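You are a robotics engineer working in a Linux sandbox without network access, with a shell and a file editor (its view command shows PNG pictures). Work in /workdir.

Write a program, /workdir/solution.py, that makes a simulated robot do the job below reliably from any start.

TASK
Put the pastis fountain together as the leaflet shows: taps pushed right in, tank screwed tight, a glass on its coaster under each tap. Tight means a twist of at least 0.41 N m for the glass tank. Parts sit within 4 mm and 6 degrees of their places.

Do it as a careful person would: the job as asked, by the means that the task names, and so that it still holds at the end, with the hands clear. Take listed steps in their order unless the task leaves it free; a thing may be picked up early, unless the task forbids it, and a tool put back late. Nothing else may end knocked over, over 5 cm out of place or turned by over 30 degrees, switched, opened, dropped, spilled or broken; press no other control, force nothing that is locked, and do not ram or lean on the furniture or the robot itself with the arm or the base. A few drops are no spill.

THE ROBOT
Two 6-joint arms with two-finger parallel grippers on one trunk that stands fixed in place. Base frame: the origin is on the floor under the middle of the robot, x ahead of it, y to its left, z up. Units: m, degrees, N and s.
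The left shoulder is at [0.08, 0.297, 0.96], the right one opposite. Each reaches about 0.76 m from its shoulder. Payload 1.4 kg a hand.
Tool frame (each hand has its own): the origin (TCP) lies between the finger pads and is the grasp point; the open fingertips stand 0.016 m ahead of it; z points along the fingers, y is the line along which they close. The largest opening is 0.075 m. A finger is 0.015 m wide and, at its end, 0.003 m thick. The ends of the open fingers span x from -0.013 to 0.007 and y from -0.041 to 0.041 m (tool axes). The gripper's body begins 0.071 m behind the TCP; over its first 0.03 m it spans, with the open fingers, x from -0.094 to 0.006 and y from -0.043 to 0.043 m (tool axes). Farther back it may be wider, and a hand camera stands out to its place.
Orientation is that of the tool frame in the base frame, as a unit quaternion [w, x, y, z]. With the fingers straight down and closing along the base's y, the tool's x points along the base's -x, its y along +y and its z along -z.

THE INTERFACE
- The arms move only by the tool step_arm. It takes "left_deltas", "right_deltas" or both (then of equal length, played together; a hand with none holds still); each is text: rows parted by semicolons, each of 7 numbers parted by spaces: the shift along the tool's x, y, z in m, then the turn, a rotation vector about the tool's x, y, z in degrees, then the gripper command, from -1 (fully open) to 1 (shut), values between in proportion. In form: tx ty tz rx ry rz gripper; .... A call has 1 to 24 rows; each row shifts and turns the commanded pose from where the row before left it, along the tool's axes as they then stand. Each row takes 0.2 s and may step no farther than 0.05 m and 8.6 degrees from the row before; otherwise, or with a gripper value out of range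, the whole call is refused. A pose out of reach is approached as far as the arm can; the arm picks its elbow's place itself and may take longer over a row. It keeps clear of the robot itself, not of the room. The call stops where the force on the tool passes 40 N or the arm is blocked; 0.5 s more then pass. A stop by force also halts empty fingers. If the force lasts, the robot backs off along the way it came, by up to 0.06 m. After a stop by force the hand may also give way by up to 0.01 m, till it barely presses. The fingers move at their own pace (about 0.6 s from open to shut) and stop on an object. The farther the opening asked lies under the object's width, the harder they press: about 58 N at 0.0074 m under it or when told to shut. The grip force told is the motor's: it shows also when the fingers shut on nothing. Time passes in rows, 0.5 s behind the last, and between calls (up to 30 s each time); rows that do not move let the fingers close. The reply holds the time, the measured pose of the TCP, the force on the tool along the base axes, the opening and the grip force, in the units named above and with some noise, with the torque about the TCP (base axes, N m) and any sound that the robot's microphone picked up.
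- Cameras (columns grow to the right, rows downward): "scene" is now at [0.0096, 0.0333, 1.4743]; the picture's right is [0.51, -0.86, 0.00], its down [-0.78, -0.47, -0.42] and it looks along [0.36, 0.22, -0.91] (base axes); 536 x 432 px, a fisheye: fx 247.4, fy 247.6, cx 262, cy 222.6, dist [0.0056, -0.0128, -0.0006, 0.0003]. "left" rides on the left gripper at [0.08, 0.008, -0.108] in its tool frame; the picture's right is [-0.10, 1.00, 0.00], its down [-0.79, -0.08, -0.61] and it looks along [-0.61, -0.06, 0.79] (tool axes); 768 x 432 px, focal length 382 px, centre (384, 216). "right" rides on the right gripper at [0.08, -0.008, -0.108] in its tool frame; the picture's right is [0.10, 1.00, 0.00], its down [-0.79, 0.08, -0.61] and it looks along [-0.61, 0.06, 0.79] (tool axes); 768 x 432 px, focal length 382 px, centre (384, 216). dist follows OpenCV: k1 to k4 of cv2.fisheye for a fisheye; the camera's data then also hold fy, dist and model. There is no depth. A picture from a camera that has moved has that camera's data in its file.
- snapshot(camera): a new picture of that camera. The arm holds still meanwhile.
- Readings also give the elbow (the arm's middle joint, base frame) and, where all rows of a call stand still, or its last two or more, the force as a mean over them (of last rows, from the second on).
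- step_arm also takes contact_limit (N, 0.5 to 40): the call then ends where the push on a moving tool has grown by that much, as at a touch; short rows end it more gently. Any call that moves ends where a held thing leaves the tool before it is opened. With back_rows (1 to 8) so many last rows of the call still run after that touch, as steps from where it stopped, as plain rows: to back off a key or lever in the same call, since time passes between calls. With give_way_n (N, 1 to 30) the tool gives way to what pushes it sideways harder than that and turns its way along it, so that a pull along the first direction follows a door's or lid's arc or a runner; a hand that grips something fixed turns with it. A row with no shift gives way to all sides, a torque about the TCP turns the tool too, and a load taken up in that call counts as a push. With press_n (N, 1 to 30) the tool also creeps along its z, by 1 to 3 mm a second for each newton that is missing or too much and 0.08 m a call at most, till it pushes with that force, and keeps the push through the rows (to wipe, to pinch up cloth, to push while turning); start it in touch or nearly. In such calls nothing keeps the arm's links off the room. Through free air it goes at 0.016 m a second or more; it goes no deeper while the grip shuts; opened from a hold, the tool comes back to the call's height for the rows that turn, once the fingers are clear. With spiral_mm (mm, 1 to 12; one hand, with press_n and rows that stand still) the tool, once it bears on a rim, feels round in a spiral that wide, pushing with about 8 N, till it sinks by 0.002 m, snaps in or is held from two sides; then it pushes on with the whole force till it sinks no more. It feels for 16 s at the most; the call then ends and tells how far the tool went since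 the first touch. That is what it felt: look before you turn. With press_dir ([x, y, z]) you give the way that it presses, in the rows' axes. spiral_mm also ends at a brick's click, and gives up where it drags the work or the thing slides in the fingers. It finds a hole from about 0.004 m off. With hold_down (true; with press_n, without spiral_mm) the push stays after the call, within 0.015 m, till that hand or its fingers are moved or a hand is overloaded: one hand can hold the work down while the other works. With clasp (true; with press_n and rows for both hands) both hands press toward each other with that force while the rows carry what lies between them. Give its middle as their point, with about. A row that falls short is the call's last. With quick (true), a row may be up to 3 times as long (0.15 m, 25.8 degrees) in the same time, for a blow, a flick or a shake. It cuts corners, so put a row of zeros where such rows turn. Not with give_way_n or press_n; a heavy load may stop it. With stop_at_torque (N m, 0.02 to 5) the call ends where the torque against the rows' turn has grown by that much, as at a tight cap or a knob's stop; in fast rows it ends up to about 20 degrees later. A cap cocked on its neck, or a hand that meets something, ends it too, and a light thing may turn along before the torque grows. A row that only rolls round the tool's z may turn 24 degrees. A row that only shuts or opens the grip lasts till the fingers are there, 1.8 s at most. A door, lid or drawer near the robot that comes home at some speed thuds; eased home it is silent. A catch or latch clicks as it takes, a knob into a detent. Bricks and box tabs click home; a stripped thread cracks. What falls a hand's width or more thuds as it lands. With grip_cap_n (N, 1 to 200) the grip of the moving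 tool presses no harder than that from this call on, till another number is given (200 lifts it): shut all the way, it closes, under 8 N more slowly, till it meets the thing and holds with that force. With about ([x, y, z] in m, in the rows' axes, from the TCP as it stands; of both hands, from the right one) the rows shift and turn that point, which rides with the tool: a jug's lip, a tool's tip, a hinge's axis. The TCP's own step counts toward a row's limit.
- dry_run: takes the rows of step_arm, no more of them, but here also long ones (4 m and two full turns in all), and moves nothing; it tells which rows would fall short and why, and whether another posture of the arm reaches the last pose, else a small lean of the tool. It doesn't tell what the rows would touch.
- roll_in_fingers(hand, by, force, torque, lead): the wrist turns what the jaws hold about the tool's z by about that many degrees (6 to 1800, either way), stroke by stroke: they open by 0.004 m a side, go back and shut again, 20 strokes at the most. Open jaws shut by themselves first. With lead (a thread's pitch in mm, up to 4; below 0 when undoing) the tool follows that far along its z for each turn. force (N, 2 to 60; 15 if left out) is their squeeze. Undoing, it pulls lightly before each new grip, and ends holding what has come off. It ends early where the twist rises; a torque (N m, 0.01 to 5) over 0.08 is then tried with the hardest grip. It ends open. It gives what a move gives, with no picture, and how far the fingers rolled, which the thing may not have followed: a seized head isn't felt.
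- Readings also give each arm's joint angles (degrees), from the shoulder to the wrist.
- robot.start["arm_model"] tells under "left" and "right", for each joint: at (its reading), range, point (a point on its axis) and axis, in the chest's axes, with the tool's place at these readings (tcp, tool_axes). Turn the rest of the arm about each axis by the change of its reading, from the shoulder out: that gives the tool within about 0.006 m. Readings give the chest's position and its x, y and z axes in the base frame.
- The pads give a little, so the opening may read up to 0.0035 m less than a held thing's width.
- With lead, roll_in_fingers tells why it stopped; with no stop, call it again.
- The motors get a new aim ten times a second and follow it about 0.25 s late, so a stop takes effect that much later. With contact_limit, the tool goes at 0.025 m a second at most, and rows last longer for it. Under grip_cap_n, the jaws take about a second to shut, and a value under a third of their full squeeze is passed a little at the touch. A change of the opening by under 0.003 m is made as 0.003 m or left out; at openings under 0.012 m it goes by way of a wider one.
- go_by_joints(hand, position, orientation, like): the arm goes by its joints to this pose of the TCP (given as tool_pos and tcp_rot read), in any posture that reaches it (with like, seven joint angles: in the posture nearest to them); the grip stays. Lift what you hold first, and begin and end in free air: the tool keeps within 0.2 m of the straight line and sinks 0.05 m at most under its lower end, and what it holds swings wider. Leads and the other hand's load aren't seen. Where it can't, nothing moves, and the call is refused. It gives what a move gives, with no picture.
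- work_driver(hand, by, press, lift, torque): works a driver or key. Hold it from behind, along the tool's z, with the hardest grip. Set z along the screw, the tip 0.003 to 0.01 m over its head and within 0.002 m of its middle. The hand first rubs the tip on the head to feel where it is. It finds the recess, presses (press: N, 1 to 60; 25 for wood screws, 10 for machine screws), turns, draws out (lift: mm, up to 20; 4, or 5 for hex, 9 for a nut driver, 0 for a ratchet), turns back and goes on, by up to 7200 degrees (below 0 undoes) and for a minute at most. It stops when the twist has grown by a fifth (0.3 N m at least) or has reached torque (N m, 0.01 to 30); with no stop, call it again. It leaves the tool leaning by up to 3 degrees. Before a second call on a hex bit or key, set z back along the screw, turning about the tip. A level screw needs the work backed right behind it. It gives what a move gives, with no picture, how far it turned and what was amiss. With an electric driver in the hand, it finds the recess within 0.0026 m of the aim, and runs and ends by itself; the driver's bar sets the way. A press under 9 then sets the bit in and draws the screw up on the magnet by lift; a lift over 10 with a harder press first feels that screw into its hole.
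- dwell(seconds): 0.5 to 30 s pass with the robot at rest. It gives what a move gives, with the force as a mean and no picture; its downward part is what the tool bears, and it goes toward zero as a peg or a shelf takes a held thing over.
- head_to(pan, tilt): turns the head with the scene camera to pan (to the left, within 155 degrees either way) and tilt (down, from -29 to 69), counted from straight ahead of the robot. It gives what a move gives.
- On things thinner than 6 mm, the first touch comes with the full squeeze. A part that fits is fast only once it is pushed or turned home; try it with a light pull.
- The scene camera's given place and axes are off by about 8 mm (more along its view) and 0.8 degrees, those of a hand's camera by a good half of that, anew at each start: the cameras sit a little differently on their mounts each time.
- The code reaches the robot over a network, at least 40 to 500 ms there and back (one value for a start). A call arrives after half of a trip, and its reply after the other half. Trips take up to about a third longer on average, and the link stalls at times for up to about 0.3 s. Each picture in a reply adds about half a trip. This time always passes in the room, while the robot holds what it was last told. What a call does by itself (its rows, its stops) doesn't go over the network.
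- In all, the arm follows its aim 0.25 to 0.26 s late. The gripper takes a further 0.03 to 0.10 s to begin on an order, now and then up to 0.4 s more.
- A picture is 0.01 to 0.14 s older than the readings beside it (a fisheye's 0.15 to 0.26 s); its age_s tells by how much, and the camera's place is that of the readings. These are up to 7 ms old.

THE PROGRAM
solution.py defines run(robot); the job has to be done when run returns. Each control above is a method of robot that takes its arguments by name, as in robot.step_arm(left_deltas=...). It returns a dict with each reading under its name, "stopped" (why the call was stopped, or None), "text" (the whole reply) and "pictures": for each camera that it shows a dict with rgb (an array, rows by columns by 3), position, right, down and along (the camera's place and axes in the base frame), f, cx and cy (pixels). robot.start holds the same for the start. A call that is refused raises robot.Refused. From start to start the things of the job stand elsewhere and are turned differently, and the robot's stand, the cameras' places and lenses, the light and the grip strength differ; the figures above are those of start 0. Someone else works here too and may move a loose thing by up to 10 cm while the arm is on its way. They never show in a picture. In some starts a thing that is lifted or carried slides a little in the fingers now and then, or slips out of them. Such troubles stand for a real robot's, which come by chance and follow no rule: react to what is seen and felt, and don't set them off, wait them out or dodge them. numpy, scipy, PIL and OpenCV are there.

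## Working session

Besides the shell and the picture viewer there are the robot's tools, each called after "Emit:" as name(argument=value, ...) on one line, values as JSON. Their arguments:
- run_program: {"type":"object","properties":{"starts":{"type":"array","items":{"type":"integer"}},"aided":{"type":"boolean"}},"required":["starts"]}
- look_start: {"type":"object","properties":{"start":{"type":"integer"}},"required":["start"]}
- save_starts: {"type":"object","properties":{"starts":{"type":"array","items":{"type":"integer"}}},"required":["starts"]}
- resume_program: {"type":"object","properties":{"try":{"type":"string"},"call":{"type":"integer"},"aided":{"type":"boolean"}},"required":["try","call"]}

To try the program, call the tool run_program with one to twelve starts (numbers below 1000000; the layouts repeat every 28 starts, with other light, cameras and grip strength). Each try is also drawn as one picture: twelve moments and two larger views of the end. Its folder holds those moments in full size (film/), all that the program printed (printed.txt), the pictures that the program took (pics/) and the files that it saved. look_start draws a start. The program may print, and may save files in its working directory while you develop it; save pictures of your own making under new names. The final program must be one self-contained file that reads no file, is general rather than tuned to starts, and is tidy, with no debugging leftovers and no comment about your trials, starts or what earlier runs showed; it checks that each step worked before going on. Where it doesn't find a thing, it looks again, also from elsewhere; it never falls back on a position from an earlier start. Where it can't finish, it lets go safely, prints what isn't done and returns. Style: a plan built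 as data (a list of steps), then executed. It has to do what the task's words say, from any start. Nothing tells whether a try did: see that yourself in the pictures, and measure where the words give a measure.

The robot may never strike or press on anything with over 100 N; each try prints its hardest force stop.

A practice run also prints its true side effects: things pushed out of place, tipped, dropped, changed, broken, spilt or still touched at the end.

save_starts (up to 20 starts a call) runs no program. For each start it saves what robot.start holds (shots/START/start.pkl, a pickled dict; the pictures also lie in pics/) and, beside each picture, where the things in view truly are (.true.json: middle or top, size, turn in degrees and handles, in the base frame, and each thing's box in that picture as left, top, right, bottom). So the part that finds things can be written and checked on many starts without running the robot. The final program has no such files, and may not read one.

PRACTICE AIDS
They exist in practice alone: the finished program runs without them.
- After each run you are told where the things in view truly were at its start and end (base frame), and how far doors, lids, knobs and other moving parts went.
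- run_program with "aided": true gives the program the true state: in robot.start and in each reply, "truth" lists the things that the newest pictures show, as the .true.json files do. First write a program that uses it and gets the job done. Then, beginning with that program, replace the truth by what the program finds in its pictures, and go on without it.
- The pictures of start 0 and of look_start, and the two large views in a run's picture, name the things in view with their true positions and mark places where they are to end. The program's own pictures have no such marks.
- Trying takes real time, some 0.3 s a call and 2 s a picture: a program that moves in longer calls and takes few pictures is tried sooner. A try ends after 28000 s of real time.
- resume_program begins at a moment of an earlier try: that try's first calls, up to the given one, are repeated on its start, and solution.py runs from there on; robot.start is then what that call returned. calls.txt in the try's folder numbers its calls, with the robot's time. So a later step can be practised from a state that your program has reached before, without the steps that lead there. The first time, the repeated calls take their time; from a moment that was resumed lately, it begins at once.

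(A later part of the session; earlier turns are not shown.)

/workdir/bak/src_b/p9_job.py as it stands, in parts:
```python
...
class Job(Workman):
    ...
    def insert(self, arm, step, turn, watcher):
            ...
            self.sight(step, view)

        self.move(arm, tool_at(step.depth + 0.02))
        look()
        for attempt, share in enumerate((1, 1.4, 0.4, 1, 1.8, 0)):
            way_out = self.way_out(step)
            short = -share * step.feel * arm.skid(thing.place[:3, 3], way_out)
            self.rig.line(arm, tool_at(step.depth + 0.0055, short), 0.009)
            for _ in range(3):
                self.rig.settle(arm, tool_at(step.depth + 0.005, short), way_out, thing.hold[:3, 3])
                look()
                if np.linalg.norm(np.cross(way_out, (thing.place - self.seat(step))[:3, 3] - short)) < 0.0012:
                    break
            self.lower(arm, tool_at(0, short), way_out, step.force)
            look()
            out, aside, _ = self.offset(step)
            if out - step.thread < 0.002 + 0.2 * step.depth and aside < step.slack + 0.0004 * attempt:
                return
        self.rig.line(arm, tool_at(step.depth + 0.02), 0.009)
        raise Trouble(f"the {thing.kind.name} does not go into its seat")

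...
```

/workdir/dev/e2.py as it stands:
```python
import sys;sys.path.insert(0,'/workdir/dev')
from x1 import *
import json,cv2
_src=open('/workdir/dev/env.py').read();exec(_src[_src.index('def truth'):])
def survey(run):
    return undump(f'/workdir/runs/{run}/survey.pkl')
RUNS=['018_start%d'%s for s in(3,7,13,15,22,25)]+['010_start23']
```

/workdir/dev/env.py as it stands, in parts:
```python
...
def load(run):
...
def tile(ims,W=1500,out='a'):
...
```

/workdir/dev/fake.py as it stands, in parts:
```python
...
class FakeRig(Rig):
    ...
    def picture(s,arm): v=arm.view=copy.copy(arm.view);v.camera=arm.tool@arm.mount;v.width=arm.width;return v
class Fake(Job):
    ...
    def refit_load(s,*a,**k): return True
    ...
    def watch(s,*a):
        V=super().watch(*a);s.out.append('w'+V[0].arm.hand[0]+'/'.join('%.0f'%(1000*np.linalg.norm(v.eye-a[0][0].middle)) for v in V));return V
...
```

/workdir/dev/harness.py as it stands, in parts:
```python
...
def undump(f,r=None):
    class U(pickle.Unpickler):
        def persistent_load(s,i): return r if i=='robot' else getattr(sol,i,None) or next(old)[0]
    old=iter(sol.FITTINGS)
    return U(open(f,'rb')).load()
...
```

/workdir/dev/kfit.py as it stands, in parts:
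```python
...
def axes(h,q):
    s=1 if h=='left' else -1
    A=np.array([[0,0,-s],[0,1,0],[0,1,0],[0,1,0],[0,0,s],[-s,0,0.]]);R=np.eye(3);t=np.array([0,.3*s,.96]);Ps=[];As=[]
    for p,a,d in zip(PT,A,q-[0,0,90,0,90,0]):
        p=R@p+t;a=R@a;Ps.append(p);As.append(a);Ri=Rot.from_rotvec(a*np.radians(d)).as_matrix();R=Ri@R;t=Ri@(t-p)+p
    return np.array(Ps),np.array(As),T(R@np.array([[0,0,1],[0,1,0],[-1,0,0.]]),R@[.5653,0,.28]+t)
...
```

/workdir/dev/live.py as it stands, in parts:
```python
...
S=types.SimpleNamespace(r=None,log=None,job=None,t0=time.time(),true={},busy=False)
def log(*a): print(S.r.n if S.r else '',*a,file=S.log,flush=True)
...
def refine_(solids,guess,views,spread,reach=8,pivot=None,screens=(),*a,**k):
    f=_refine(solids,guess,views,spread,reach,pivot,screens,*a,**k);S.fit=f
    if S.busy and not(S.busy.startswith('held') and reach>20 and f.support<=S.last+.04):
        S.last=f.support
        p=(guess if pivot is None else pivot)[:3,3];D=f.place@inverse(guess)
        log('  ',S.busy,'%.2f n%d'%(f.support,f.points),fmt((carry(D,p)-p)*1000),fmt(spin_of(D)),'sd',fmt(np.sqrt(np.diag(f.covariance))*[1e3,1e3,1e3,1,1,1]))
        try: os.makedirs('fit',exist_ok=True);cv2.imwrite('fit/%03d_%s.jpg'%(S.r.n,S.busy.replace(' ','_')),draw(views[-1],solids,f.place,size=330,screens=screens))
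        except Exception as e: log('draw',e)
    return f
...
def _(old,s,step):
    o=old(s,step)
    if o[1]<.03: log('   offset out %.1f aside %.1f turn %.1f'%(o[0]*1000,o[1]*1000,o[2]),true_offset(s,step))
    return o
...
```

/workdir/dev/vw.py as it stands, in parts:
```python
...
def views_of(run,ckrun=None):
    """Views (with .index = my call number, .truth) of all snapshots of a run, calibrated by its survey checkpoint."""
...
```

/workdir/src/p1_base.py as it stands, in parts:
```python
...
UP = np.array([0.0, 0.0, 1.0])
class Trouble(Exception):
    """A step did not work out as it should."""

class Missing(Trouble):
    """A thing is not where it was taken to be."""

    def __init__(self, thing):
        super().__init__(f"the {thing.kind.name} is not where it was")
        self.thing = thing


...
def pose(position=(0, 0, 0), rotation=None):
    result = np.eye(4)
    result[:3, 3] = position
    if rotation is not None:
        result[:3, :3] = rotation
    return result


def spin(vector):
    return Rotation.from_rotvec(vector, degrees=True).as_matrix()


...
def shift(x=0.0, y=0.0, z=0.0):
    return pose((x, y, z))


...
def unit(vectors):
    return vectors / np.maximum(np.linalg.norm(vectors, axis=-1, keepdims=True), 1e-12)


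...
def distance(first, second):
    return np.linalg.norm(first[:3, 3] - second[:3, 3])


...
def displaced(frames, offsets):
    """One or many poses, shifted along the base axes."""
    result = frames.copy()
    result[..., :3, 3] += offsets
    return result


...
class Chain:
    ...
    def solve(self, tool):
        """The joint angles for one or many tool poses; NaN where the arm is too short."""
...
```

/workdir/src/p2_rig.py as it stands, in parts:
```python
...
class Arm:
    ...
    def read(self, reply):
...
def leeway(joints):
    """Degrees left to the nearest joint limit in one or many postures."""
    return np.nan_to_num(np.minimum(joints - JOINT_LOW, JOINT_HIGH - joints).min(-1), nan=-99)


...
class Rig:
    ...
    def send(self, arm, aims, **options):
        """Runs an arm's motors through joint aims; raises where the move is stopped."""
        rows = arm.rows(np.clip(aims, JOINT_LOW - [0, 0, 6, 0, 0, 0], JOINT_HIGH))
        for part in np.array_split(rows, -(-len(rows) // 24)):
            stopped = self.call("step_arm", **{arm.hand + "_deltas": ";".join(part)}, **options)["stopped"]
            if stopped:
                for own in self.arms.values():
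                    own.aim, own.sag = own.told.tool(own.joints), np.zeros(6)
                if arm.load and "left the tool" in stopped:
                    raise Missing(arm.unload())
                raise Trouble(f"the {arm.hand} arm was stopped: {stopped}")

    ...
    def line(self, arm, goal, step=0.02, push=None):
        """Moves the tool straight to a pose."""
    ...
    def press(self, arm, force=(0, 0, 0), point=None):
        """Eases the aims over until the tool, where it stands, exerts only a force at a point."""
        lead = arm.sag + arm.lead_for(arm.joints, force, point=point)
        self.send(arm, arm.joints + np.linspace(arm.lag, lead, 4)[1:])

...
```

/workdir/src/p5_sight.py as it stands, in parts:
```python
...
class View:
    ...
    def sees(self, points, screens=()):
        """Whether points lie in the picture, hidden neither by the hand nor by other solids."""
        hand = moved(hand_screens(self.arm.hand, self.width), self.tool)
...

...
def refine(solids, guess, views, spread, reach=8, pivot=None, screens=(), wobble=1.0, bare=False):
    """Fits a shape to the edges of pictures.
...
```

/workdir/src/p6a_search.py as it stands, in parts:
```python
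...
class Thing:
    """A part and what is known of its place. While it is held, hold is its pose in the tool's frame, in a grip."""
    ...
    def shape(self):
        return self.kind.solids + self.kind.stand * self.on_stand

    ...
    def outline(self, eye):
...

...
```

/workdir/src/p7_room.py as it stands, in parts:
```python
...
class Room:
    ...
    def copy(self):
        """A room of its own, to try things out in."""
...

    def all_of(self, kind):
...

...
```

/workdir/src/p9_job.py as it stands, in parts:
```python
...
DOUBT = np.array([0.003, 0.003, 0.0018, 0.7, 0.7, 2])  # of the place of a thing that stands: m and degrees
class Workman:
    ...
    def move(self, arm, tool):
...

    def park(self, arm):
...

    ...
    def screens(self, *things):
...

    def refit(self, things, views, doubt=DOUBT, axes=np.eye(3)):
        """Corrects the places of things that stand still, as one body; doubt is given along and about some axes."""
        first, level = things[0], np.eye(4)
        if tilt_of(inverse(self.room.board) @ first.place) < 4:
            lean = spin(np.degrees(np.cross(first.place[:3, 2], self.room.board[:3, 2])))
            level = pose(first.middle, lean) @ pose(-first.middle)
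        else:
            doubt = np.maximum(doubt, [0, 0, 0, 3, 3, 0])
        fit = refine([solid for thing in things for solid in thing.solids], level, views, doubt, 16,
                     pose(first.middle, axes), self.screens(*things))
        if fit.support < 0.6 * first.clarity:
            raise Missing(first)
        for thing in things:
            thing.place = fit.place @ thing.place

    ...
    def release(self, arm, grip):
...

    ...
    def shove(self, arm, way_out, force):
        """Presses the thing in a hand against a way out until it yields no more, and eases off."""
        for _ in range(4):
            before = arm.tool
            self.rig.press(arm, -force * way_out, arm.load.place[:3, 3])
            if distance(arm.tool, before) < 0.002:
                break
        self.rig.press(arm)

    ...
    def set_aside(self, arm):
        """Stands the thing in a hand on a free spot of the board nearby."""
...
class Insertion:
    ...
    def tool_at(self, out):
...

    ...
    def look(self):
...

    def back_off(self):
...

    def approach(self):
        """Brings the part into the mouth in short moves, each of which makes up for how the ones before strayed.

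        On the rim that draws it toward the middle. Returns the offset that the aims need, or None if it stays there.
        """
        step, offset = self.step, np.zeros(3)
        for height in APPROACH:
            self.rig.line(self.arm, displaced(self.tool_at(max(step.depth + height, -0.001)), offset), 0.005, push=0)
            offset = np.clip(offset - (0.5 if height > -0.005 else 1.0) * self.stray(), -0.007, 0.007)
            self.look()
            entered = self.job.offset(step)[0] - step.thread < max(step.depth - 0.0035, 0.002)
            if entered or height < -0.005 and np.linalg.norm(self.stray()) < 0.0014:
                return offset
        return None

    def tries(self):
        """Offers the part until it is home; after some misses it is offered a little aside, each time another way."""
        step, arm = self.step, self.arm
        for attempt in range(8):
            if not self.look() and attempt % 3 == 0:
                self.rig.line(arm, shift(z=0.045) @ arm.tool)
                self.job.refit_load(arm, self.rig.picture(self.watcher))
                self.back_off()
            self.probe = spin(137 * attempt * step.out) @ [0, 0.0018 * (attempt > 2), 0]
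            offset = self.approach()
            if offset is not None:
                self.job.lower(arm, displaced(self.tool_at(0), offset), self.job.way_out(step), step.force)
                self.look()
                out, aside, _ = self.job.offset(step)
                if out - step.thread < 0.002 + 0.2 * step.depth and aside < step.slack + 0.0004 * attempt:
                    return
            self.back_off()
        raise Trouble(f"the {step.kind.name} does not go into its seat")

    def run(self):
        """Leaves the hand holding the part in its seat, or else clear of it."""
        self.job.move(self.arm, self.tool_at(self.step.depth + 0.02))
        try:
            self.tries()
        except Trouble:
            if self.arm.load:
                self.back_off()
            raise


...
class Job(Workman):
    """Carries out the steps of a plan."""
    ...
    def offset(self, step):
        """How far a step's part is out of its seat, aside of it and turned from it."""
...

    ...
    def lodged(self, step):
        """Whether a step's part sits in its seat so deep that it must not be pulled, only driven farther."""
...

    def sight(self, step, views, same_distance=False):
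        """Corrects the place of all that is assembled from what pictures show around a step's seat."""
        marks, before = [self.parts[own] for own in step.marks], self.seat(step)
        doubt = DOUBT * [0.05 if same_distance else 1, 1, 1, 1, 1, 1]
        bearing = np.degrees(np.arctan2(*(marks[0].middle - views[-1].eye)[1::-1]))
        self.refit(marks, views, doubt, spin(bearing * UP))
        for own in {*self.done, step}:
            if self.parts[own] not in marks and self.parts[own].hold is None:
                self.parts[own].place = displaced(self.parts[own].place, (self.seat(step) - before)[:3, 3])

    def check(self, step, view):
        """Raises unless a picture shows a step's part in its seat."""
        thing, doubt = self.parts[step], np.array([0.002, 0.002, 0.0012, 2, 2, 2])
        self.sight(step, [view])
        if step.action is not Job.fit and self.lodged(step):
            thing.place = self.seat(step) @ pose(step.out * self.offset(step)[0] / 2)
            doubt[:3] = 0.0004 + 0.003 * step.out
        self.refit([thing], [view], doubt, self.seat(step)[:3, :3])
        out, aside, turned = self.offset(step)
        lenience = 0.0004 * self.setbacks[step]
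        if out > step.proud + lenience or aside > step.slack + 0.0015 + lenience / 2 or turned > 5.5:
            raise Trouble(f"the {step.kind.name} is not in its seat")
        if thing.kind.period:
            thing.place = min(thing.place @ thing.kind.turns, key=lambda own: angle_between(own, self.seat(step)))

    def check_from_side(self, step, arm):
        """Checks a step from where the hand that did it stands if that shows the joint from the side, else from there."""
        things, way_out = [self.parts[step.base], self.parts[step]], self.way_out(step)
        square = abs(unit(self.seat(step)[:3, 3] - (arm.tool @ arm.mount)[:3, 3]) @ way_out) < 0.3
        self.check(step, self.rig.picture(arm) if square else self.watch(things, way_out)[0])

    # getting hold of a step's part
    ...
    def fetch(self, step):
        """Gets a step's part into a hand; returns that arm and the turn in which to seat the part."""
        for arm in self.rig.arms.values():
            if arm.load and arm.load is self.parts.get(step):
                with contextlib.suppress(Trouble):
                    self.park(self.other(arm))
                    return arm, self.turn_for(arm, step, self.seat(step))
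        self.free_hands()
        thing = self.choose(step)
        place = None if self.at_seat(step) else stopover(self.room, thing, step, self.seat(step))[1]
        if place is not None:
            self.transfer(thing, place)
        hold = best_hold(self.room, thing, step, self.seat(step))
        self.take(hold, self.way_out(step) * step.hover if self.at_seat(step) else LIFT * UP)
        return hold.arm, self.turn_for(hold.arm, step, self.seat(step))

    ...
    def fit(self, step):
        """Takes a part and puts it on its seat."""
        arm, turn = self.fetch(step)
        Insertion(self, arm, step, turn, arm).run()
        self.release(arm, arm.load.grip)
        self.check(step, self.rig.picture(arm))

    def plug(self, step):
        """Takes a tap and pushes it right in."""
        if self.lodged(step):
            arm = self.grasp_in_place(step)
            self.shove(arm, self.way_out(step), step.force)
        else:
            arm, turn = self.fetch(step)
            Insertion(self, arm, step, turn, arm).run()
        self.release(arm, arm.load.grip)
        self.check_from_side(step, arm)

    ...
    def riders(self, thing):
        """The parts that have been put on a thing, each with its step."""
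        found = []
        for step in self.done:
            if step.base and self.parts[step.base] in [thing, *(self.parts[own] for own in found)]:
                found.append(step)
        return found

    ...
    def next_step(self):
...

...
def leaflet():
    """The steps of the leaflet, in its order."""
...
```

```bash
cd /workdir/dev && cat sup.py fits.py; python3 sup.py 28; python3 lg.py 028_start134 144 150;python3 lg.py 028_start134 571 575; python3 lg.py 028_start151 176 181; python3 lg.py 028_start151 500 504; python3 lg.py 028_start151 520 560;  python3 lg.py 028_start120 486 489; python3 lg.py 028_start131 558 564; python3 lg.py 028_start141 562 575
```

```text
import re,glob,collections,numpy as np,sys
D=collections.defaultdict(list)
for f in sorted(glob.glob('/workdir/runs/0*/log.txt')):
    if f.split('/')[3][:3]<sys.argv[1]: continue
    for l in open(f):
        m=re.match(r'(\d+) +(refit|held|find) (\w+) (\d\.\d+) n(\d+)',l)
        if m: D[m[3],m[2]].append((float(m[4]),f.split('/')[3][:3]+'_'+f.split('/')[3][9:]+':'+m[1]))
for k in sorted(D):
    v=sorted(D[k]);print(k,len(v),'med %.2f'%v[len(v)//2][0],' '.join('%.2f(%s)'%x for x in v[:3]))
import sys,glob,cv2,numpy as np
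run=sys.argv[1];I=[]
for n in sys.argv[2:]:
    for f in sorted(glob.glob(f'/workdir/runs/{run}/fit/{int(n):03d}_*.jpg')):
        im=cv2.imread(f);im=cv2.copyMakeBorder(im,14,0,0,4,0);cv2.putText(im,f.split('/')[-1][:-4],(2,11),0,.42,(0,255,255));I.append(im)
rows=[[]]
for i in I:
    if rows[-1] and sum(j.shape[1] for j in rows[-1])+i.shape[1]>1360: rows.append([])
    rows[-1].append(i)
O=[np.hstack([cv2.copyMakeBorder(i,0,max(j.shape[0] for j in r)-i.shape[0],0,0,0) for i in r]) for r in rows];W=max(o.shape[1] for o in O)
cv2.imwrite('/workdir/dev/a.png',np.vstack([cv2.copyMakeBorder(o,0,0,0,W-o.shape[1],0) for o in O]))

144 settle 4 [-1.1 0.8 -0.6] [0.1 -0.2 0.1]
145 shut w 54.9 15N
147 held glass 0.39 n586 [-0.2 0.2 1.0] [-0.4 0.5 0.1]
149 held glass 0.41 n585 [-0.4 -0.1 0.2] [-0.2 0.0 0.0] | coaster 0.36 n306 [-2.6 -2.3 2.4] [-0.3 0.6 0.3]
150 TROUBLE Missing('the foot is not where it was') fit>run>tries>look>sight>refit | STEP first glass clock 260 real 690 | find foot [0.523 0.147 0.812]

571 STEP lid clock 918 real 2198 | take lid left grip 0 lean 52 [0.449 -0.231 0.761] tilt 0
574 lid 0.27 n231 [-1.5 -4.1 1.4] [-0.2 0.4 0.0] | TROUBLE Missing('the lid is not where it was') fit>fetch>take>grasp>refit | STEP lid clock 0 real 2205 | find lid [0.449 -0.231 0.761]

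176 shut w 53.7 15N
178 held glass 0.41 n559 [0.5 0.2 0.3] [-0.5 0.4 0.1]
180 held glass 0.47 n559 [-0.2 -0.1 0.1] [0.1 0.2 -0.1] | coaster 0.36 n626 [-0.5 4.9 1.7] [0.7 -0.2 0.2]
181 TROUBLE Missing('the foot is not where it was') fit>run>tries>look>sight>refit | STEP second glass clock 273 real 784 | find foot [0.515 0.096 0.812]

503 check left | block 0.60 n150 [1.6 -2.0 -2.7] [1.4 0.9 -0.2] | out 0.0 aside 0.0 turn 2.3 true [0.0 0.3 0.6] tilt 0/0 | tank 0.28 n479 [-0.5 0.3 4.3] [-0.3 1.0 0.1] | TROUBLE Missing('the tank is not where it was') screw>check_from_side>check>refit | STEP tank clock 0 real 1900 | find tank [0.520 0.095 0.944]

520 twist 1 96
524 check left | block 0.61 n151 [0.3 -0.5 -0.3] [0.7 0.5 0.2] | out 0.0 aside 0.0 turn 0.7 true [0.0 0.3 0.6] tilt 0/0 | tank 0.27 n501 [-0.7 -0.1 4.0] [-0.2 1.2 0.1] | TROUBLE Missing('the tank is not where it was') screw>check_from_side>check>refit | STEP tank clock 0 real 1977 | find tank [0.520 0.095 0.944]
531 find tank 0.47 n848 [-2.7 3.2 1.3] [-0.5 -0.3 0.0] | found [0.517 0.098 0.945] tilt 1 [0.516, 0.098, 0.946] | out -0.7 aside 1.6 turn 0.2 true [-1.2 -0.3 0.5] tilt 0/0 | out -1.1 aside 1.9 turn 1.0 true [0.2 -0.7 0.5] tilt 0/0 | out 0.0 aside 0.0 turn 0.0 true [2.0 0.0 0.0] tilt 0/0 | out 0.4 aside 1.1 turn 0.5 true [1.0 2.0 0.0] tilt 0/0 | out -0.8 aside 1.9 turn 1.9 true [1.0 0.0 0.5] tilt 0/0 | out 0.0 aside 0.7 turn 4.5 true [-0.5 1.0 -1.4] tilt 2/0 | out 0.2 aside 0.9 turn 3.2 true [-1.5 -1.0 -1.4] tilt 2/0 | out 0.6 aside 1.1 turn 0.5 true [-1.0 0 -0.5] tilt 0/0 | out 1.2 aside 3.7 turn 0.6 true [0.0 0.3 0.6] tilt 0/0
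535 tank 0.54 n411 [-0.4 -2.1 0.3] [0 -0.2 0.0]
537 settle 1 [-0.5 0.3 -0.9] [0.2 0.1 -0.1]
538 shut w 57.1 30N
540 twist 1 78
544 check left | block 0.62 n150 [-0.1 -0.2 -0.4] [1.5 0.9 0.2] | out 0.0 aside 0.0 turn 0.8 true [0.0 0.3 0.6] tilt 0/0 | tank 0.27 n500 [-0.6 0.4 4.6] [-0.2 1.2 0.1] | out 4.6 aside 1.4 turn 1.7 true [0.0 0.3 0.6] tilt 0/0 | TROUBLE Trouble('the tank is not in its seat') screw>check_from_side>check | STEP tank clock 0 real 2047 | out 4.6 aside 1.4 turn 1.7 true [0.0 0.3 0.6] tilt 0/0
547 tank 0.54 n409 [-3.1 1.7 -2.3] [-0.1 -0.2 0.0]
549 tank 0.51 n409 [-0.7 0.3 0.6] [-0.2 -0.2 0.0]
550 settle 0 [0.5 0.7 0.6] [0.0 0.2 0.1]
551 shut w 57.1 30N
555 twist 2 66 101
559 check left | block 0.60 n124 [-0.4 0.8 0.6] [0.2 0.4 -0.6] | out 0.0 aside 0.0 turn 1.3 true [0.0 0.3 0.6] tilt 0/0 | tank 0.28 n503 [-0.5 -0.2 3.3] [0 1.3 0.1] | out 3.3 aside 1.5 turn 1.0 true [0.0 0.3 0.6] tilt 0/0
560 STEP sieve clock 846 real 2101 | take sieve right grip 0 lean 30 [0.544 -0.271 0.761] tilt 1

488 check right | block 0.61 n167 [0.9 3.3 -1.1] [0.1 0.3 -1.8] | out 0.0 aside 0.0 turn 0.8 true [0.2 -0.2 0.6] tilt 0/0 | tank 0.32 n437 [-0.5 0.3 1.7] [1.0 -1.7 -0.0] | TROUBLE Missing('the tank is not where it was') screw>check_from_side>check>refit | STEP tank clock 0 real 1764 | find tank [0.449 0.005 0.947]

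561 sieve 0.36 n199 [-0.8 2.0 0.4] [-0.1 0.9 0.1] | out -0.5 aside 2.3 turn 1.9 true [0.0 0.0 -0.0] tilt 1/0
564 check left | sieve 0.25 n151 [0.5 0.3 0.4] [-0.1 0.7 0.1] | TROUBLE Missing('the tank is not where it was') fit>check>sight>refit | STEP lid clock 0 real 2157 | find tank [0.522 0.127 0.948]

562 stray [0.2 -0.5 0.0]
563 held lid 0.47 n205 [0 0.0 0.0] [0.0 -0.1 -0.0] | sieve 0.45 n273 [1.4 -1.9 -1.2] [0.0 -1.2 -1.0] | out 14.4 aside 1.9 turn 0.8 true [1.0 1.0 14.0] tilt 0/0
564 stray [-0.1 1.1 -0.0]
565 held lid 0.41 n205 [0.1 -0.1 0.1] [-0.1 -0.4 -0.0] | sieve 0.38 n266 [0.2 0.8 -0.2] [0.3 -1.1 -1.0] | out 9.2 aside 0.4 turn 0.6 true [2.0 0.0 9.0] tilt 1/0
566 stray [1.1 -0.6 0.0]
567 held lid 0.48 n172 [0.2 0 -0.1] [0 0.2 0.0] | sieve 0.45 n232 [0.1 1.5 -0.3] [1.2 0.2 -1.1] | out 4.2 aside 1.2 turn 1.4 true [2.0 -1.0 3.0] tilt 1/0 | approach 5 [-1.8 0.1 -0.0]
572 held lid 0.55 n168 [0.1 0.0 0.0] [-0.2 -0.4 0.0] | sieve 0.49 n258 [-2.9 2.9 1.3] [0.3 -0.3 0.4] | out 0.1 aside 3.6 turn 1.8 true [1.0 0.0 1.0] tilt 2/0
575 check left | sieve 0.26 n88 [4.7 -4.0 -2.0] [-0.2 0.2 -0.1] | TROUBLE Missing('the tank is not where it was') fit>check>sight>refit | STEP lid clock 0 real 2046 | find tank [0.501 0.117 0.946]
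```

```bash
cd /workdir/dev && python3 sup.py 028; cat > fits2.py <<'E'
import sys,glob,cv2,numpy as np
I=[]
for a in sys.argv[1:]:
    run,n=a.split(':');run=run.replace('_','_start');n,_,what=n.partition('.')
    for f in sorted(glob.glob(f'/workdir/runs/{run}/fit/{int(n):03d}_*{what}*.jpg')):
        im=cv2.imread(f);im=cv2.copyMakeBorder(im,14,0,0,4,0);cv2.putText(im,run[9:]+' '+f.split('/')[-1][:-4],(2,11),0,.42,(0,255,255));I.append(im)
rows=[[]]
for i in I:
    if rows[-1] and sum(j.shape[1] for j in rows[-1])+i.shape[1]>1360: rows.append([])
    rows[-1].append(i)
O=[np.hstack([cv2.copyMakeBorder(i,0,max(j.shape[0] for j in r)-i.shape[0],0,0,0) for i in r]) for r in rows];W=max(o.shape[1] for o in O)
cv2.imwrite('/workdir/dev/a.png',np.vstack([cv2.copyMakeBorder(o,0,0,0,W-o.shape[1],0) for o in O]))
E
python3 fits2.py 028_134:149.coaster 028_134:574.refit 028_151:180.coaster 028_151:503.tank 028_151:544.tank 028_120:488.tank 028_131:564.refit 028_141:575.refit 028_115:334 028_115:340 028_115:346
```

```text
('block', 'held') 64 med 0.62 0.54(028_151:222) 0.57(028_141:252) 0.57(028_141:258)
('block', 'refit') 320 med 0.60 0.40(028_134:307) 0.40(028_151:290) 0.40(028_151:292)
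('coaster', 'held') 144 med 0.70 0.50(028_134:116) 0.51(028_151:130) 0.52(028_134:118)
('coaster', 'refit') 185 med 0.55 0.35(028_151:191) 0.35(028_151:193) 0.36(028_134:149)
('foot', 'find') 2 med 0.57 0.50(028_151:188) 0.57(028_134:155)
('foot', 'held') 14 med 0.69 0.63(028_151:70) 0.64(028_151:72) 0.66(028_166:71)
('foot', 'refit') 220 med 0.63 0.49(028_151:95) 0.49(028_151:97) 0.50(028_151:93)
('glass', 'find') 3 med 0.27 0.02(028_134:204) 0.27(028_134:204) 0.27(028_134:204)
('glass', 'held') 148 med 0.50 0.35(028_166:145) 0.39(028_134:147) 0.40(028_134:215)
('glass', 'refit') 33 med 0.44 0.08(028_134:196) 0.34(028_134:139) 0.36(028_120:161)
('lid', 'find') 13 med 0.39 0.06(028_131:533) 0.06(028_151:629) 0.10(028_151:629)
('lid', 'held') 71 med 0.51 0.36(028_151:653) 0.38(028_134:606) 0.38(028_151:645)
('lid', 'refit') 21 med 0.61 0.27(028_134:574) 0.40(028_151:632) 0.46(028_151:660)
('seal', 'held') 49 med 0.69 0.59(028_151:326) 0.60(028_151:328) 0.61(028_151:324)
('seal', 'refit') 14 med 0.72 0.66(028_151:313) 0.69(028_115:402) 0.69(028_131:308)
('sieve', 'held') 61 med 0.52 0.38(028_151:571) 0.40(028_134:526) 0.43(028_120:537)
('sieve', 'refit') 94 med 0.49 0.25(028_131:564) 0.26(028_141:575) 0.28(028_151:660)
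('tank', 'find') 5 med 0.52 0.47(028_151:510) 0.47(028_151:531) 0.52(028_131:572)
('tank', 'held') 59 med 0.42 0.32(028_151:362) 0.33(028_151:373) 0.34(028_151:377)
('tank', 'refit') 80 med 0.60 0.27(028_151:524) 0.27(028_151:544) 0.28(028_151:503)
('tap', 'held') 117 med 0.49 0.39(028_134:315) 0.39(028_134:322) 0.39(028_151:249)
('tap', 'refit') 33 med 0.47 0.19(028_166:385) 0.37(028_151:275) 0.37(028_151:309)
```

View /workdir/dev/a.png

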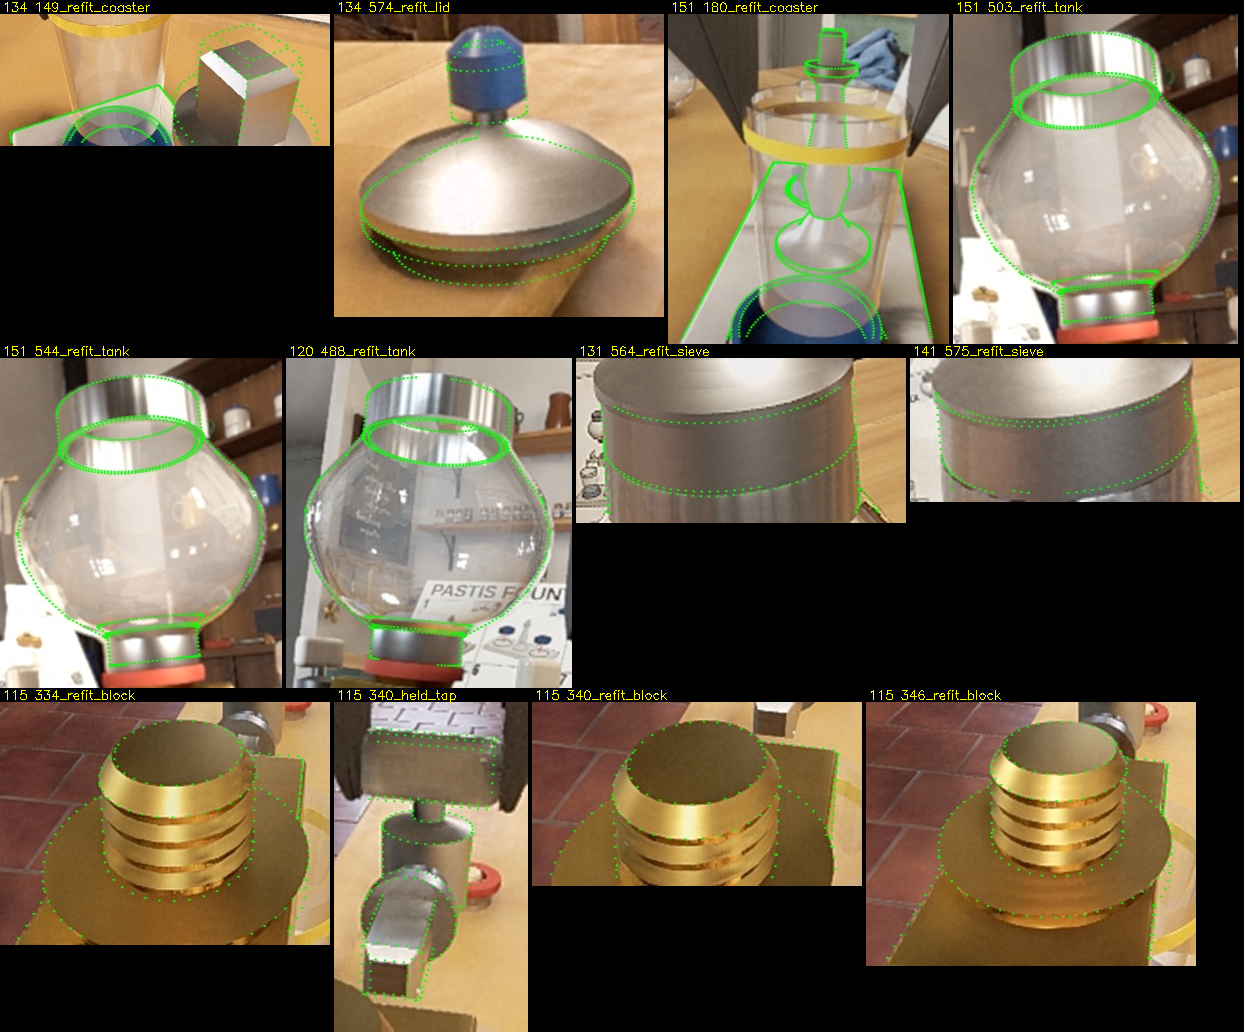

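```bash
cd /workdir/dev && cat vw.py; cat > t24.py <<'E'
from fake import *
j=Fake(0)
seat=shift(.028,0,.012)
for h in HANDS:
  v=copy.copy(j.rig.arms[h].view)
  for gi,g in enumerate(GRIPS[TAP]):
    row=[]
    for lean,tool in zip(g.leans,g.tools):
        o=[]
        for out in(.037,.02,.0):
            t=Thing(TAP,seat@shift(out));v.camera=t.place@tool@v.arm.mount;v.width=round(g.width,3)
            P=t.outline(v.eye);b=Thing(BLOCK,np.eye(4));B=b.outline(v.eye)
            o.append('%d'%(100*v.sees(P,b.solids).sum()/v.sees(P).sum()))
        row.append('%d:%s(b%d)'%(lean,'/'.join(o),100*v.sees(B,t.solids).mean()))
    print(h[0],gi,' '.join(row))
E
python3 t24.py
```

```text
from e2 import *
_g=open('/workdir/dev/geo.py').read();exec(_g[_g.index('from scipy'):])
def views_of(run,ckrun=None):
    """Views (with .index = my call number, .truth) of all snapshots of a run, calibrated by its survey checkpoint."""
    L=pickle.load(open(f'/workdir/runs/{run}/log.pkl','rb'));st=None;base=0
    for i,(n,k,r) in enumerate(L):
        f='/workdir/dev/ck/'+key(r)+'.pkl'
        if 'left_joint angles' in r and os.path.exists(f): base,st=undump(f);base-=i;break
    rig=st[0];files=sorted(glob.glob(f'/workdir/runs/{run}/pics/*_left.png')+glob.glob(f'/workdir/runs/{run}/pics/*_right.png'),key=lambda f:int(os.path.basename(f).split('_')[0]))
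    snaps=[i for i,l in enumerate(L) if l[0]=='snapshot'];files=files[-len(snaps):];V=[]
    for a in rig.arms.values(): a.load=None
    for i,(n,k,r) in enumerate(L):
        if 'left_joint angles' in r:
            for a in rig.arms.values(): a.read(r)
        if n=='snapshot':
            f=files[snaps.index(i)];assert k['camera'] in f
            v=View(rig.arms[k['camera']],{**r['pictures'][k['camera']],'rgb':cv2.imread(f)[...,::-1]});v.index=i+base;v.truth=[t for t in r.get('truth') or [] if t['name'] in NAMES];V.append(v)
    return V
class D(dict): __getattr__=dict.__getitem__
def true_things(v): return [Thing(NAMES[t['name']],from_truth(t)) for t in v.truth if NAMES[t['name']] is not BOARD]
l 0 -20:100/100/80(b91) -12:100/100/81(b91) -4:100/100/81(b90) 4:100/100/82(b89) 12:100/100/82(b89) 20:100/100/82(b89) 28:100/100/82(b89) 36:100/100/82(b89) 44:100/100/82(b89) 52:100/100/84(b90)
l 1 -20:100/100/82(b91) -12:100/100/82(b91) -4:100/100/81(b90) 4:100/100/82(b89) 12:100/100/82(b89) 20:100/100/82(b89) 28:100/100/82(b89) 36:100/100/82(b89) 44:100/100/82(b89) 52:100/100/84(b90)
l 2 -20:100/100/72(b86) -12:100/100/67(b82) -4:100/97/64(b81) 4:100/90/61(b64) 12:100/84/55(b67) 20:100/81/53(b66) 28:100/77/51(b67) 36:98/66/43(b74) 44:65/44/23(b82) 52:21/22/17(b90)
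l 3 -20:100/100/86(b76) -12:100/100/85(b75) -4:100/100/85(b70) 4:100/100/87(b68) 12:100/100/90(b68) 20:100/100/97(b63) 28:100/100/100(b63) 36:100/100/100(b53) 44:100/100/97(b34) 52:100/100/100(b27)
r 0 -20:100/100/82(b91) -12:100/100/82(b91) -4:100/100/81(b89) 4:100/100/82(b89) 12:100/100/82(b89) 20:100/100/82(b89) 28:100/100/82(b89) 36:100/100/82(b89) 44:100/100/84(b89) 52:100/100/84(b90)
r 1 -20:100/100/80(b91) -12:100/100/81(b91) -4:100/100/81(b90) 4:100/100/81(b89) 12:100/100/82(b89) 20:100/100/82(b89) 28:100/100/82(b89) 36:100/100/82(b89) 44:100/100/82(b89) 52:100/100/83(b90)
r 2 -20:100/100/72(b86) -12:100/100/67(b82) -4:100/97/64(b79) 4:100/90/61(b64) 12:100/84/55(b67) 20:100/81/53(b67) 28:100/77/50(b67) 36:96/66/44(b75) 44:64/44/23(b82) 52:22/18/17(b90)
r 3 -20:100/100/86(b76) -12:100/100/85(b75) -4:100/100/85(b69) 4:100/100/87(b67) 12:100/100/90(b68) 20:100/100/100(b63) 28:100/100/100(b63) 36:100/100/100(b52) 44:100/100/96(b34) 52:100/100/100(b27)
```

```bash
cd /workdir/dev && cat > t25.py <<'E'
import re,glob,pickle,sys,collections,numpy as np
from scipy.spatial.transform import Rotation as R
D=collections.defaultdict(list)
for run in sorted(r for a in sys.argv[1:] for r in glob.glob(f'/workdir/runs/{a}_*')):
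    L=pickle.load(open(run+'/log.pkl','rb'));step=None;chk=None;last={}
    for l in open(run+'/log.txt'):
        m=re.match(r'(\d+) +(.*)',l)
        if not m: continue
        k,t=int(m[1]),m[2]
        if t.startswith('STEP'): step=t[5:t.index(' clock')];chk=None
        if t.startswith('take'): lean=int(t.split()[6]);hand=t.split()[2]
        if t.startswith('check'): chk=k
        if t.startswith('offset') and chk and 'true' in t:
            v=np.array(re.search(r'true \[(.*?)\]',t)[1].split(),float);r=L[k-1][2];w,x,y,z=r[hand+'_tcp_rot'];M=R.from_quat([x,y,z,w]).as_matrix()
            side=M[:,1]*[1,1,0];side/=np.linalg.norm(side);ahead=np.cross(side,[0,0,1])
            last[step]=(v@ahead,v@side,float(t.split()[2]),lean,hand[0])
    for s,v in last.items(): D[s.split()[-1]].append(v)
for k,V in D.items():
    A=np.array([v[:3] for v in V]);print(k,len(V),'ahead %.1f+-%.1f side %.1f+-%.1f seen out %.1f'%(A[:,0].mean(),A[:,0].std(),A[:,1].mean(),A[:,1].std(),A[:,2].mean()))
print(' '.join('%s%d:%.1f,%.1f(%.1f)'%(v[4],v[3],*v[:3]) for v in D['glass']))
E
python3 t25.py 028
```

```text
coaster 16 ahead -0.4+-1.0 side -0.0+-0.6 seen out -0.3
glass 16 ahead 0.8+-1.3 side -0.1+-0.6 seen out 1.1
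block 8 ahead -0.3+-0.4 side -0.2+-0.5 seen out -0.5
tap 15 ahead -0.1+-0.5 side -0.1+-0.7 seen out 0.4
seal 7 ahead -0.3+-0.4 side 0.0+-0.1 seen out 0.4
tank 7 ahead 0.0+-0.2 side 0.1+-0.2 seen out 1.1
sieve 7 ahead -0.4+-0.4 side 0.2+-0.6 seen out -0.8
lid 7 ahead -0.2+-0.4 side 0.1+-0.5 seen out -2.5
r30:1.4,-0.4(-0.1) l30:0.8,-0.5(2.0) r30:2.7,-0.7(2.5) l30:1.7,-1.1(1.6) l30:2.0,0.2(0.9) r38:0.6,0.8(0.4) l30:0.0,0.0(0.2) r45:-0.7,-0.7(0.7) l30:-1.0,-0.1(0.6) r30:-1.8,0.8(0.0) l20:0.0,0.0(0.6) r30:0.0,0.0(0.3) l30:1.8,-0.9(1.4) r38:2.0,0.9(0.4) l20:1.9,-0.6(3.3) r30:2.2,0.5(2.3)
```

```bash
cd /workdir && cp -r src bak/src_c && python3 - <<'E'
import re
def sub(p,a,b):
    s=open(p).read();assert s.count(a)==1,(p,a,s.count(a));open(p,'w').write(s.replace(a,b))
sub('src/p1_base.py','''class Missing(Trouble):''','''class Stopped(Trouble):
    """A move was cut short by what it met."""


class Missing(Trouble):''')
sub('src/p2_rig.py','raise Trouble(f"the {arm.hand} arm was stopped: {stopped}")','raise Stopped(f"the {arm.hand} arm was {stopped}")')
J='src/p9_job.py'
sub(J,'''        for _ in range(4):
            before = arm.tool
            self.rig.press(arm, -force * way_out, arm.load.place[:3, 3])
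            if distance(arm.tool, before) < 0.002:
                break
''','''        with contextlib.suppress(Stopped):
            for _ in range(4):
                before = arm.tool
                self.rig.press(arm, -force * way_out, arm.load.place[:3, 3])
                if distance(arm.tool, before) < 0.002:
                    break
''')
sub(J,'''    def refit(self, things, views, doubt=DOUBT, axes=np.eye(3)):
        """Corrects the places of things that stand still, as one body; doubt is given along and about some axes."""
''','''    def refit(self, things, views, doubt=DOUBT, axes=np.eye(3), least=0.6):
        """Corrects the places of things that stand still, as one body.

        doubt is given along and about some axes, and least is the share of its usual clarity that the fit must have.
        """
''')
sub(J,'''        fit = refine([solid for thing in things for solid in thing.solids], level, views, doubt, 16,
                     pose(first.middle, axes), self.screens(*things))
        if fit.support < 0.6 * first.clarity:
            raise Missing(first)
''','''        fits = (refine([solid for thing in things for solid in thing.solids], level, views, doubt * widen, 16 * widen,
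                       pose(first.middle, axes), self.screens(*things)) for widen in (1, 2.5))
        fit = next(fits)
        if fit.support < 0.7 * first.clarity and (wide := next(fits)).support > max(fit.support + 0.08, 0.7 * first.clarity):
            fit = wide
        if fit.support < least * first.clarity:
            raise Missing(first)
''')
sub(J,'self.refit(marks, views, doubt, spin(bearing * UP))','self.refit(marks, views, doubt, spin(bearing * UP), 0.48)')
sub(J,'''        thing, doubt = self.parts[step], np.array([0.002, 0.002, 0.0012, 2, 2, 2])
        self.sight(step, [view])
        if step.action is not Job.fit and self.lodged(step):
            thing.place = self.seat(step) @ pose(step.out * self.offset(step)[0] / 2)
            doubt[:3] = 0.0004 + 0.003 * step.out
        self.refit([thing], [view], doubt, self.seat(step)[:3, :3])
''','''        thing, doubt = self.parts[step], np.array([0.002, 0.002, 0.0012, 2, 2, 2])
        if step.action is not Job.fit and self.lodged(step):
            thing.place = self.seat(step) @ pose(step.out * self.offset(step)[0] / 2)
            doubt[:3] = 0.0004 + 0.003 * step.out
        if step.thread:
            self.refit([self.parts[step.base], thing], [view], least=0.48)
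        self.sight(step, [view], bool(step.thread))
        self.refit([thing], [view], doubt, self.seat(step)[:3, :3], 0.48)
''')
E
cd dev; cat > t26.py <<'E'
from vw import *
import re
name=sys.argv[2];prev={'tank':'seal','lid':'sieve','first tap':'tap block','second tap':'first tap'}[name]
_r=sol.refine;F=[]
def rf(*a,**k): f=_r(*a,**k);F.append('%.2f'%f.support);return f
sol.refine=rf
for run in sorted(glob.glob(f'/workdir/runs/{sys.argv[1]}_*')):
    txt=open(run+'/log.txt').read();m=re.search(r'CHECKPOINT %s call (\d+)'%prev,txt)
    if not m or 'STEP '+name not in txt: continue
    L=pickle.load(open(run+'/log.pkl','rb'));n=int(m[1]);V={v.index:v for v in views_of(os.path.basename(run))}
    e=re.search(r'CHECKPOINT %s call (\d+)'%name,txt)
    for c in [int(x) for x in re.findall(r'(\d+) +check',txt) if n<int(x)<=(int(e[1]) if e else 9999)]:
        o=[]
        for wrong in (0,.005):
            rig,room,parts,done,_=undump('/workdir/dev/ck/'+key(L[n][2])+'.pkl')[1]
            j=Job.__new__(Job);j.plan=leaflet();j.rig,j.room=rig,room;j.parts={k:parts[k.name] for k in j.plan if k.name in parts};j.done=[k for k in j.plan if k.name in done];j.setbacks=collections.Counter();j.lost=[]
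            st=j.next_step();st.seat=st.seat@pose(-wrong*st.out);j.parts[st]=t=[t for t in room.all_of(st.kind) if t not in j.parts.values()][0];t.on_stand=False;t.place=j.seat(st);F.clear()
            try: j.check(st,V[c]);r='ok'
            except Trouble as x: r=type(x).__name__
            a=j.offset(st);o.append('%s %.1f/%.1f/%.1f [%s]'%(r,a[0]*1e3,a[1]*1e3,a[2],' '.join(F)))
        print(run[-3:],c,' || '.join(o))
E
python3 t26.py 028 tank
```

```text
115 595 ok 0.4/0.2/1.3 [0.47 0.60 0.45] || Trouble 5.6/0.3/1.1 [0.38 0.58 0.45]
120 488 ok 0.3/0.3/0.8 [0.43 0.49 0.40] || Trouble 5.2/0.3/0.5 [0.35 0.35 0.47 0.40]
120 509 ok 0.0/0.4/0.5 [0.59 0.61 0.58] || Trouble 4.9/0.5/0.2 [0.48 0.60 0.55]
131 464 ok 0.1/0.3/0.2 [0.51 0.53 0.51] || Trouble 5.0/0.3/0.4 [0.44 0.51 0.50]
134 515 ok -0.3/0.7/0.4 [0.47 0.53 0.48] || Trouble 4.8/0.4/0.3 [0.43 0.51 0.46]
141 502 ok 0.1/0.3/0.2 [0.53 0.71 0.48] || Trouble 4.1/5.0/1.1 [0.36 0.43 0.52 0.33 0.45]
146 467 ok -0.1/0.6/0.4 [0.50 0.64 0.46] || Trouble 4.9/0.4/0.3 [0.41 0.64 0.44]
151 503 ok 0.3/0.3/0.4 [0.40 0.55 0.37 0.38] || Trouble 5.5/0.2/0.1 [0.34 0.34 0.54 0.37 0.38]
151 524 ok 0.7/0.2/0.6 [0.38 0.48 0.37 0.37] || Trouble 5.7/0.2/0.5 [0.33 0.34 0.48 0.37 0.37]
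151 544 ok 1.0/0.6/1.6 [0.39 0.49 0.37 0.37] || Trouble 5.9/0.4/1.1 [0.33 0.34 0.48 0.38 0.38]
151 559 ok 0.8/0.4/1.0 [0.39 0.50 0.36 0.37] || Trouble 5.7/0.3/0.5 [0.33 0.33 0.49 0.37 0.37]
```

```bash
cd /workdir && cat > dev/ed.py <<'E'
def sub(p,a,b):
    import glob
    p=glob.glob(f'/workdir/src/p{p}_*.py')[0];s=open(p).read();assert s.count(a)==1,(p,a,s.count(a));open(p,'w').write(s.replace(a,b))
E
cd dev && python3 - <<'E'
from ed import sub
sub(9,'''    def check_from_side(self, step, arm):
        """Checks a step from where the hand that did it stands if that shows the joint from the side, else from there."""
        things, way_out = [self.parts[step.base], self.parts[step]], self.way_out(step)
        square = abs(unit(self.seat(step)[:3, 3] - (arm.tool @ arm.mount)[:3, 3]) @ way_out) < 0.3
        self.check(step, self.rig.picture(arm) if square else self.watch(things, way_out)[0])
''','''    def verify(self, step, arm):
        """Checks a step from where the hand that did it stands; if that shows too little or a fault, from the side."""
        things, way_out = [self.parts[step.base], self.parts[step]], self.way_out(step)
        square = abs(unit(self.seat(step)[:3, 3] - (arm.tool @ arm.mount)[:3, 3]) @ way_out) < 0.3
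        if square or step.action is Job.fit:
            with contextlib.suppress(Trouble):
                return self.check(step, self.rig.picture(arm))
        return self.check(step, self.watch(things, way_out)[0])
''')
sub(9,'''        self.release(arm, arm.load.grip)
        self.check(step, self.rig.picture(arm))
''','''        self.release(arm, arm.load.grip)
        self.verify(step, arm)
''')
sub(9,'''        self.release(arm, arm.load.grip)
        self.check_from_side(step, arm)
''','''        self.release(arm, arm.load.grip)
        self.verify(step, arm)
''')
sub(9,'self.check_from_side(step, arm)','self.verify(step, arm)')
sub(9,'''            if not self.look() and attempt % 3 == 0:
                self.rig.line(arm, shift(z=0.045) @ arm.tool)
                self.job.refit_load(arm, self.rig.picture(self.watcher))
                self.back_off()
''','''            if not self.look() and attempt % 3 == 0:
                self.look_from_above()
''')
sub(9,'''    def approach(self):
''','''    def look_from_above(self):
        """Lifts the part, as far as the arm reaches, over what hides it, and sees how it sits in the hand."""
        raised = displaced(np.tile(self.arm.tool, (4, 1, 1)), np.outer([0.045, 0.03, 0.015, 0], UP))
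        self.rig.line(self.arm, raised[np.argmax(leeway(self.arm.chain.solve(raised)) > 0)])
        self.job.refit_load(self.arm, self.rig.picture(self.watcher))
        self.back_off()

    def approach(self):
''')
sub(9,'''        """Leaves the hand holding the part in its seat, or else clear of it."""
        self.job.move(self.arm, self.tool_at(self.step.depth + 0.02))
        try:
            self.tries()
        except Trouble:
            if self.arm.load:
                self.back_off()
            raise
''','''        """Leaves the hand holding the part in its seat. After trouble it holds it clear, or has let go where it sticks."""
        step, arm = self.step, self.arm
        self.job.move(arm, self.tool_at(step.depth + 0.02))
        try:
            self.tries()
        except Trouble:
            if arm.load and self.job.offset(step)[0] > step.depth / 2:
                self.back_off()
            if arm.load and self.job.offset(step)[0] < step.depth + 0.002:
                self.job.release(arm, arm.load.grip)
            raise
''')
sub(9,'''        """The parts that have been put on a thing, each with its step."""''','''        """The steps that have put parts on a thing, or on those parts."""''')
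sub(9,'''            with contextlib.suppress(Trouble):
                if arm.load:
                    self.set_aside(arm)
                self.park(arm)
''','''            for _ in range(3):
                with contextlib.suppress(Trouble, ValueError):
                    if arm.load:
                        self.set_aside(arm)
                    self.park(arm)
''')
s=open('live.py').read()
s=s.replace("if S.busy and not(S.busy.startswith('held') and reach>20 and f.support<=S.last+.04):","if S.busy and not(S.busy[:4]!='find' and reach>20 and f.support<=S.last+.04):")
s=s.replace("    if o[1]<.03: log(","    if o[1]<.03 and step is s.next_step(): log(")
open('live.py','w').write(s)
E
OMP_NUM_THREADS=1 python3 fake.py "[2]"
```

```text
2 64s 864 foL20/1 (0.48 0.13 0 top30 oh0 38s) coL20 coL30 glL30 glL30 blL20 taL44/2 wr214 taL28 seL20 taL30 wr214/214 wr214 siR52 liL38   mem 392
```

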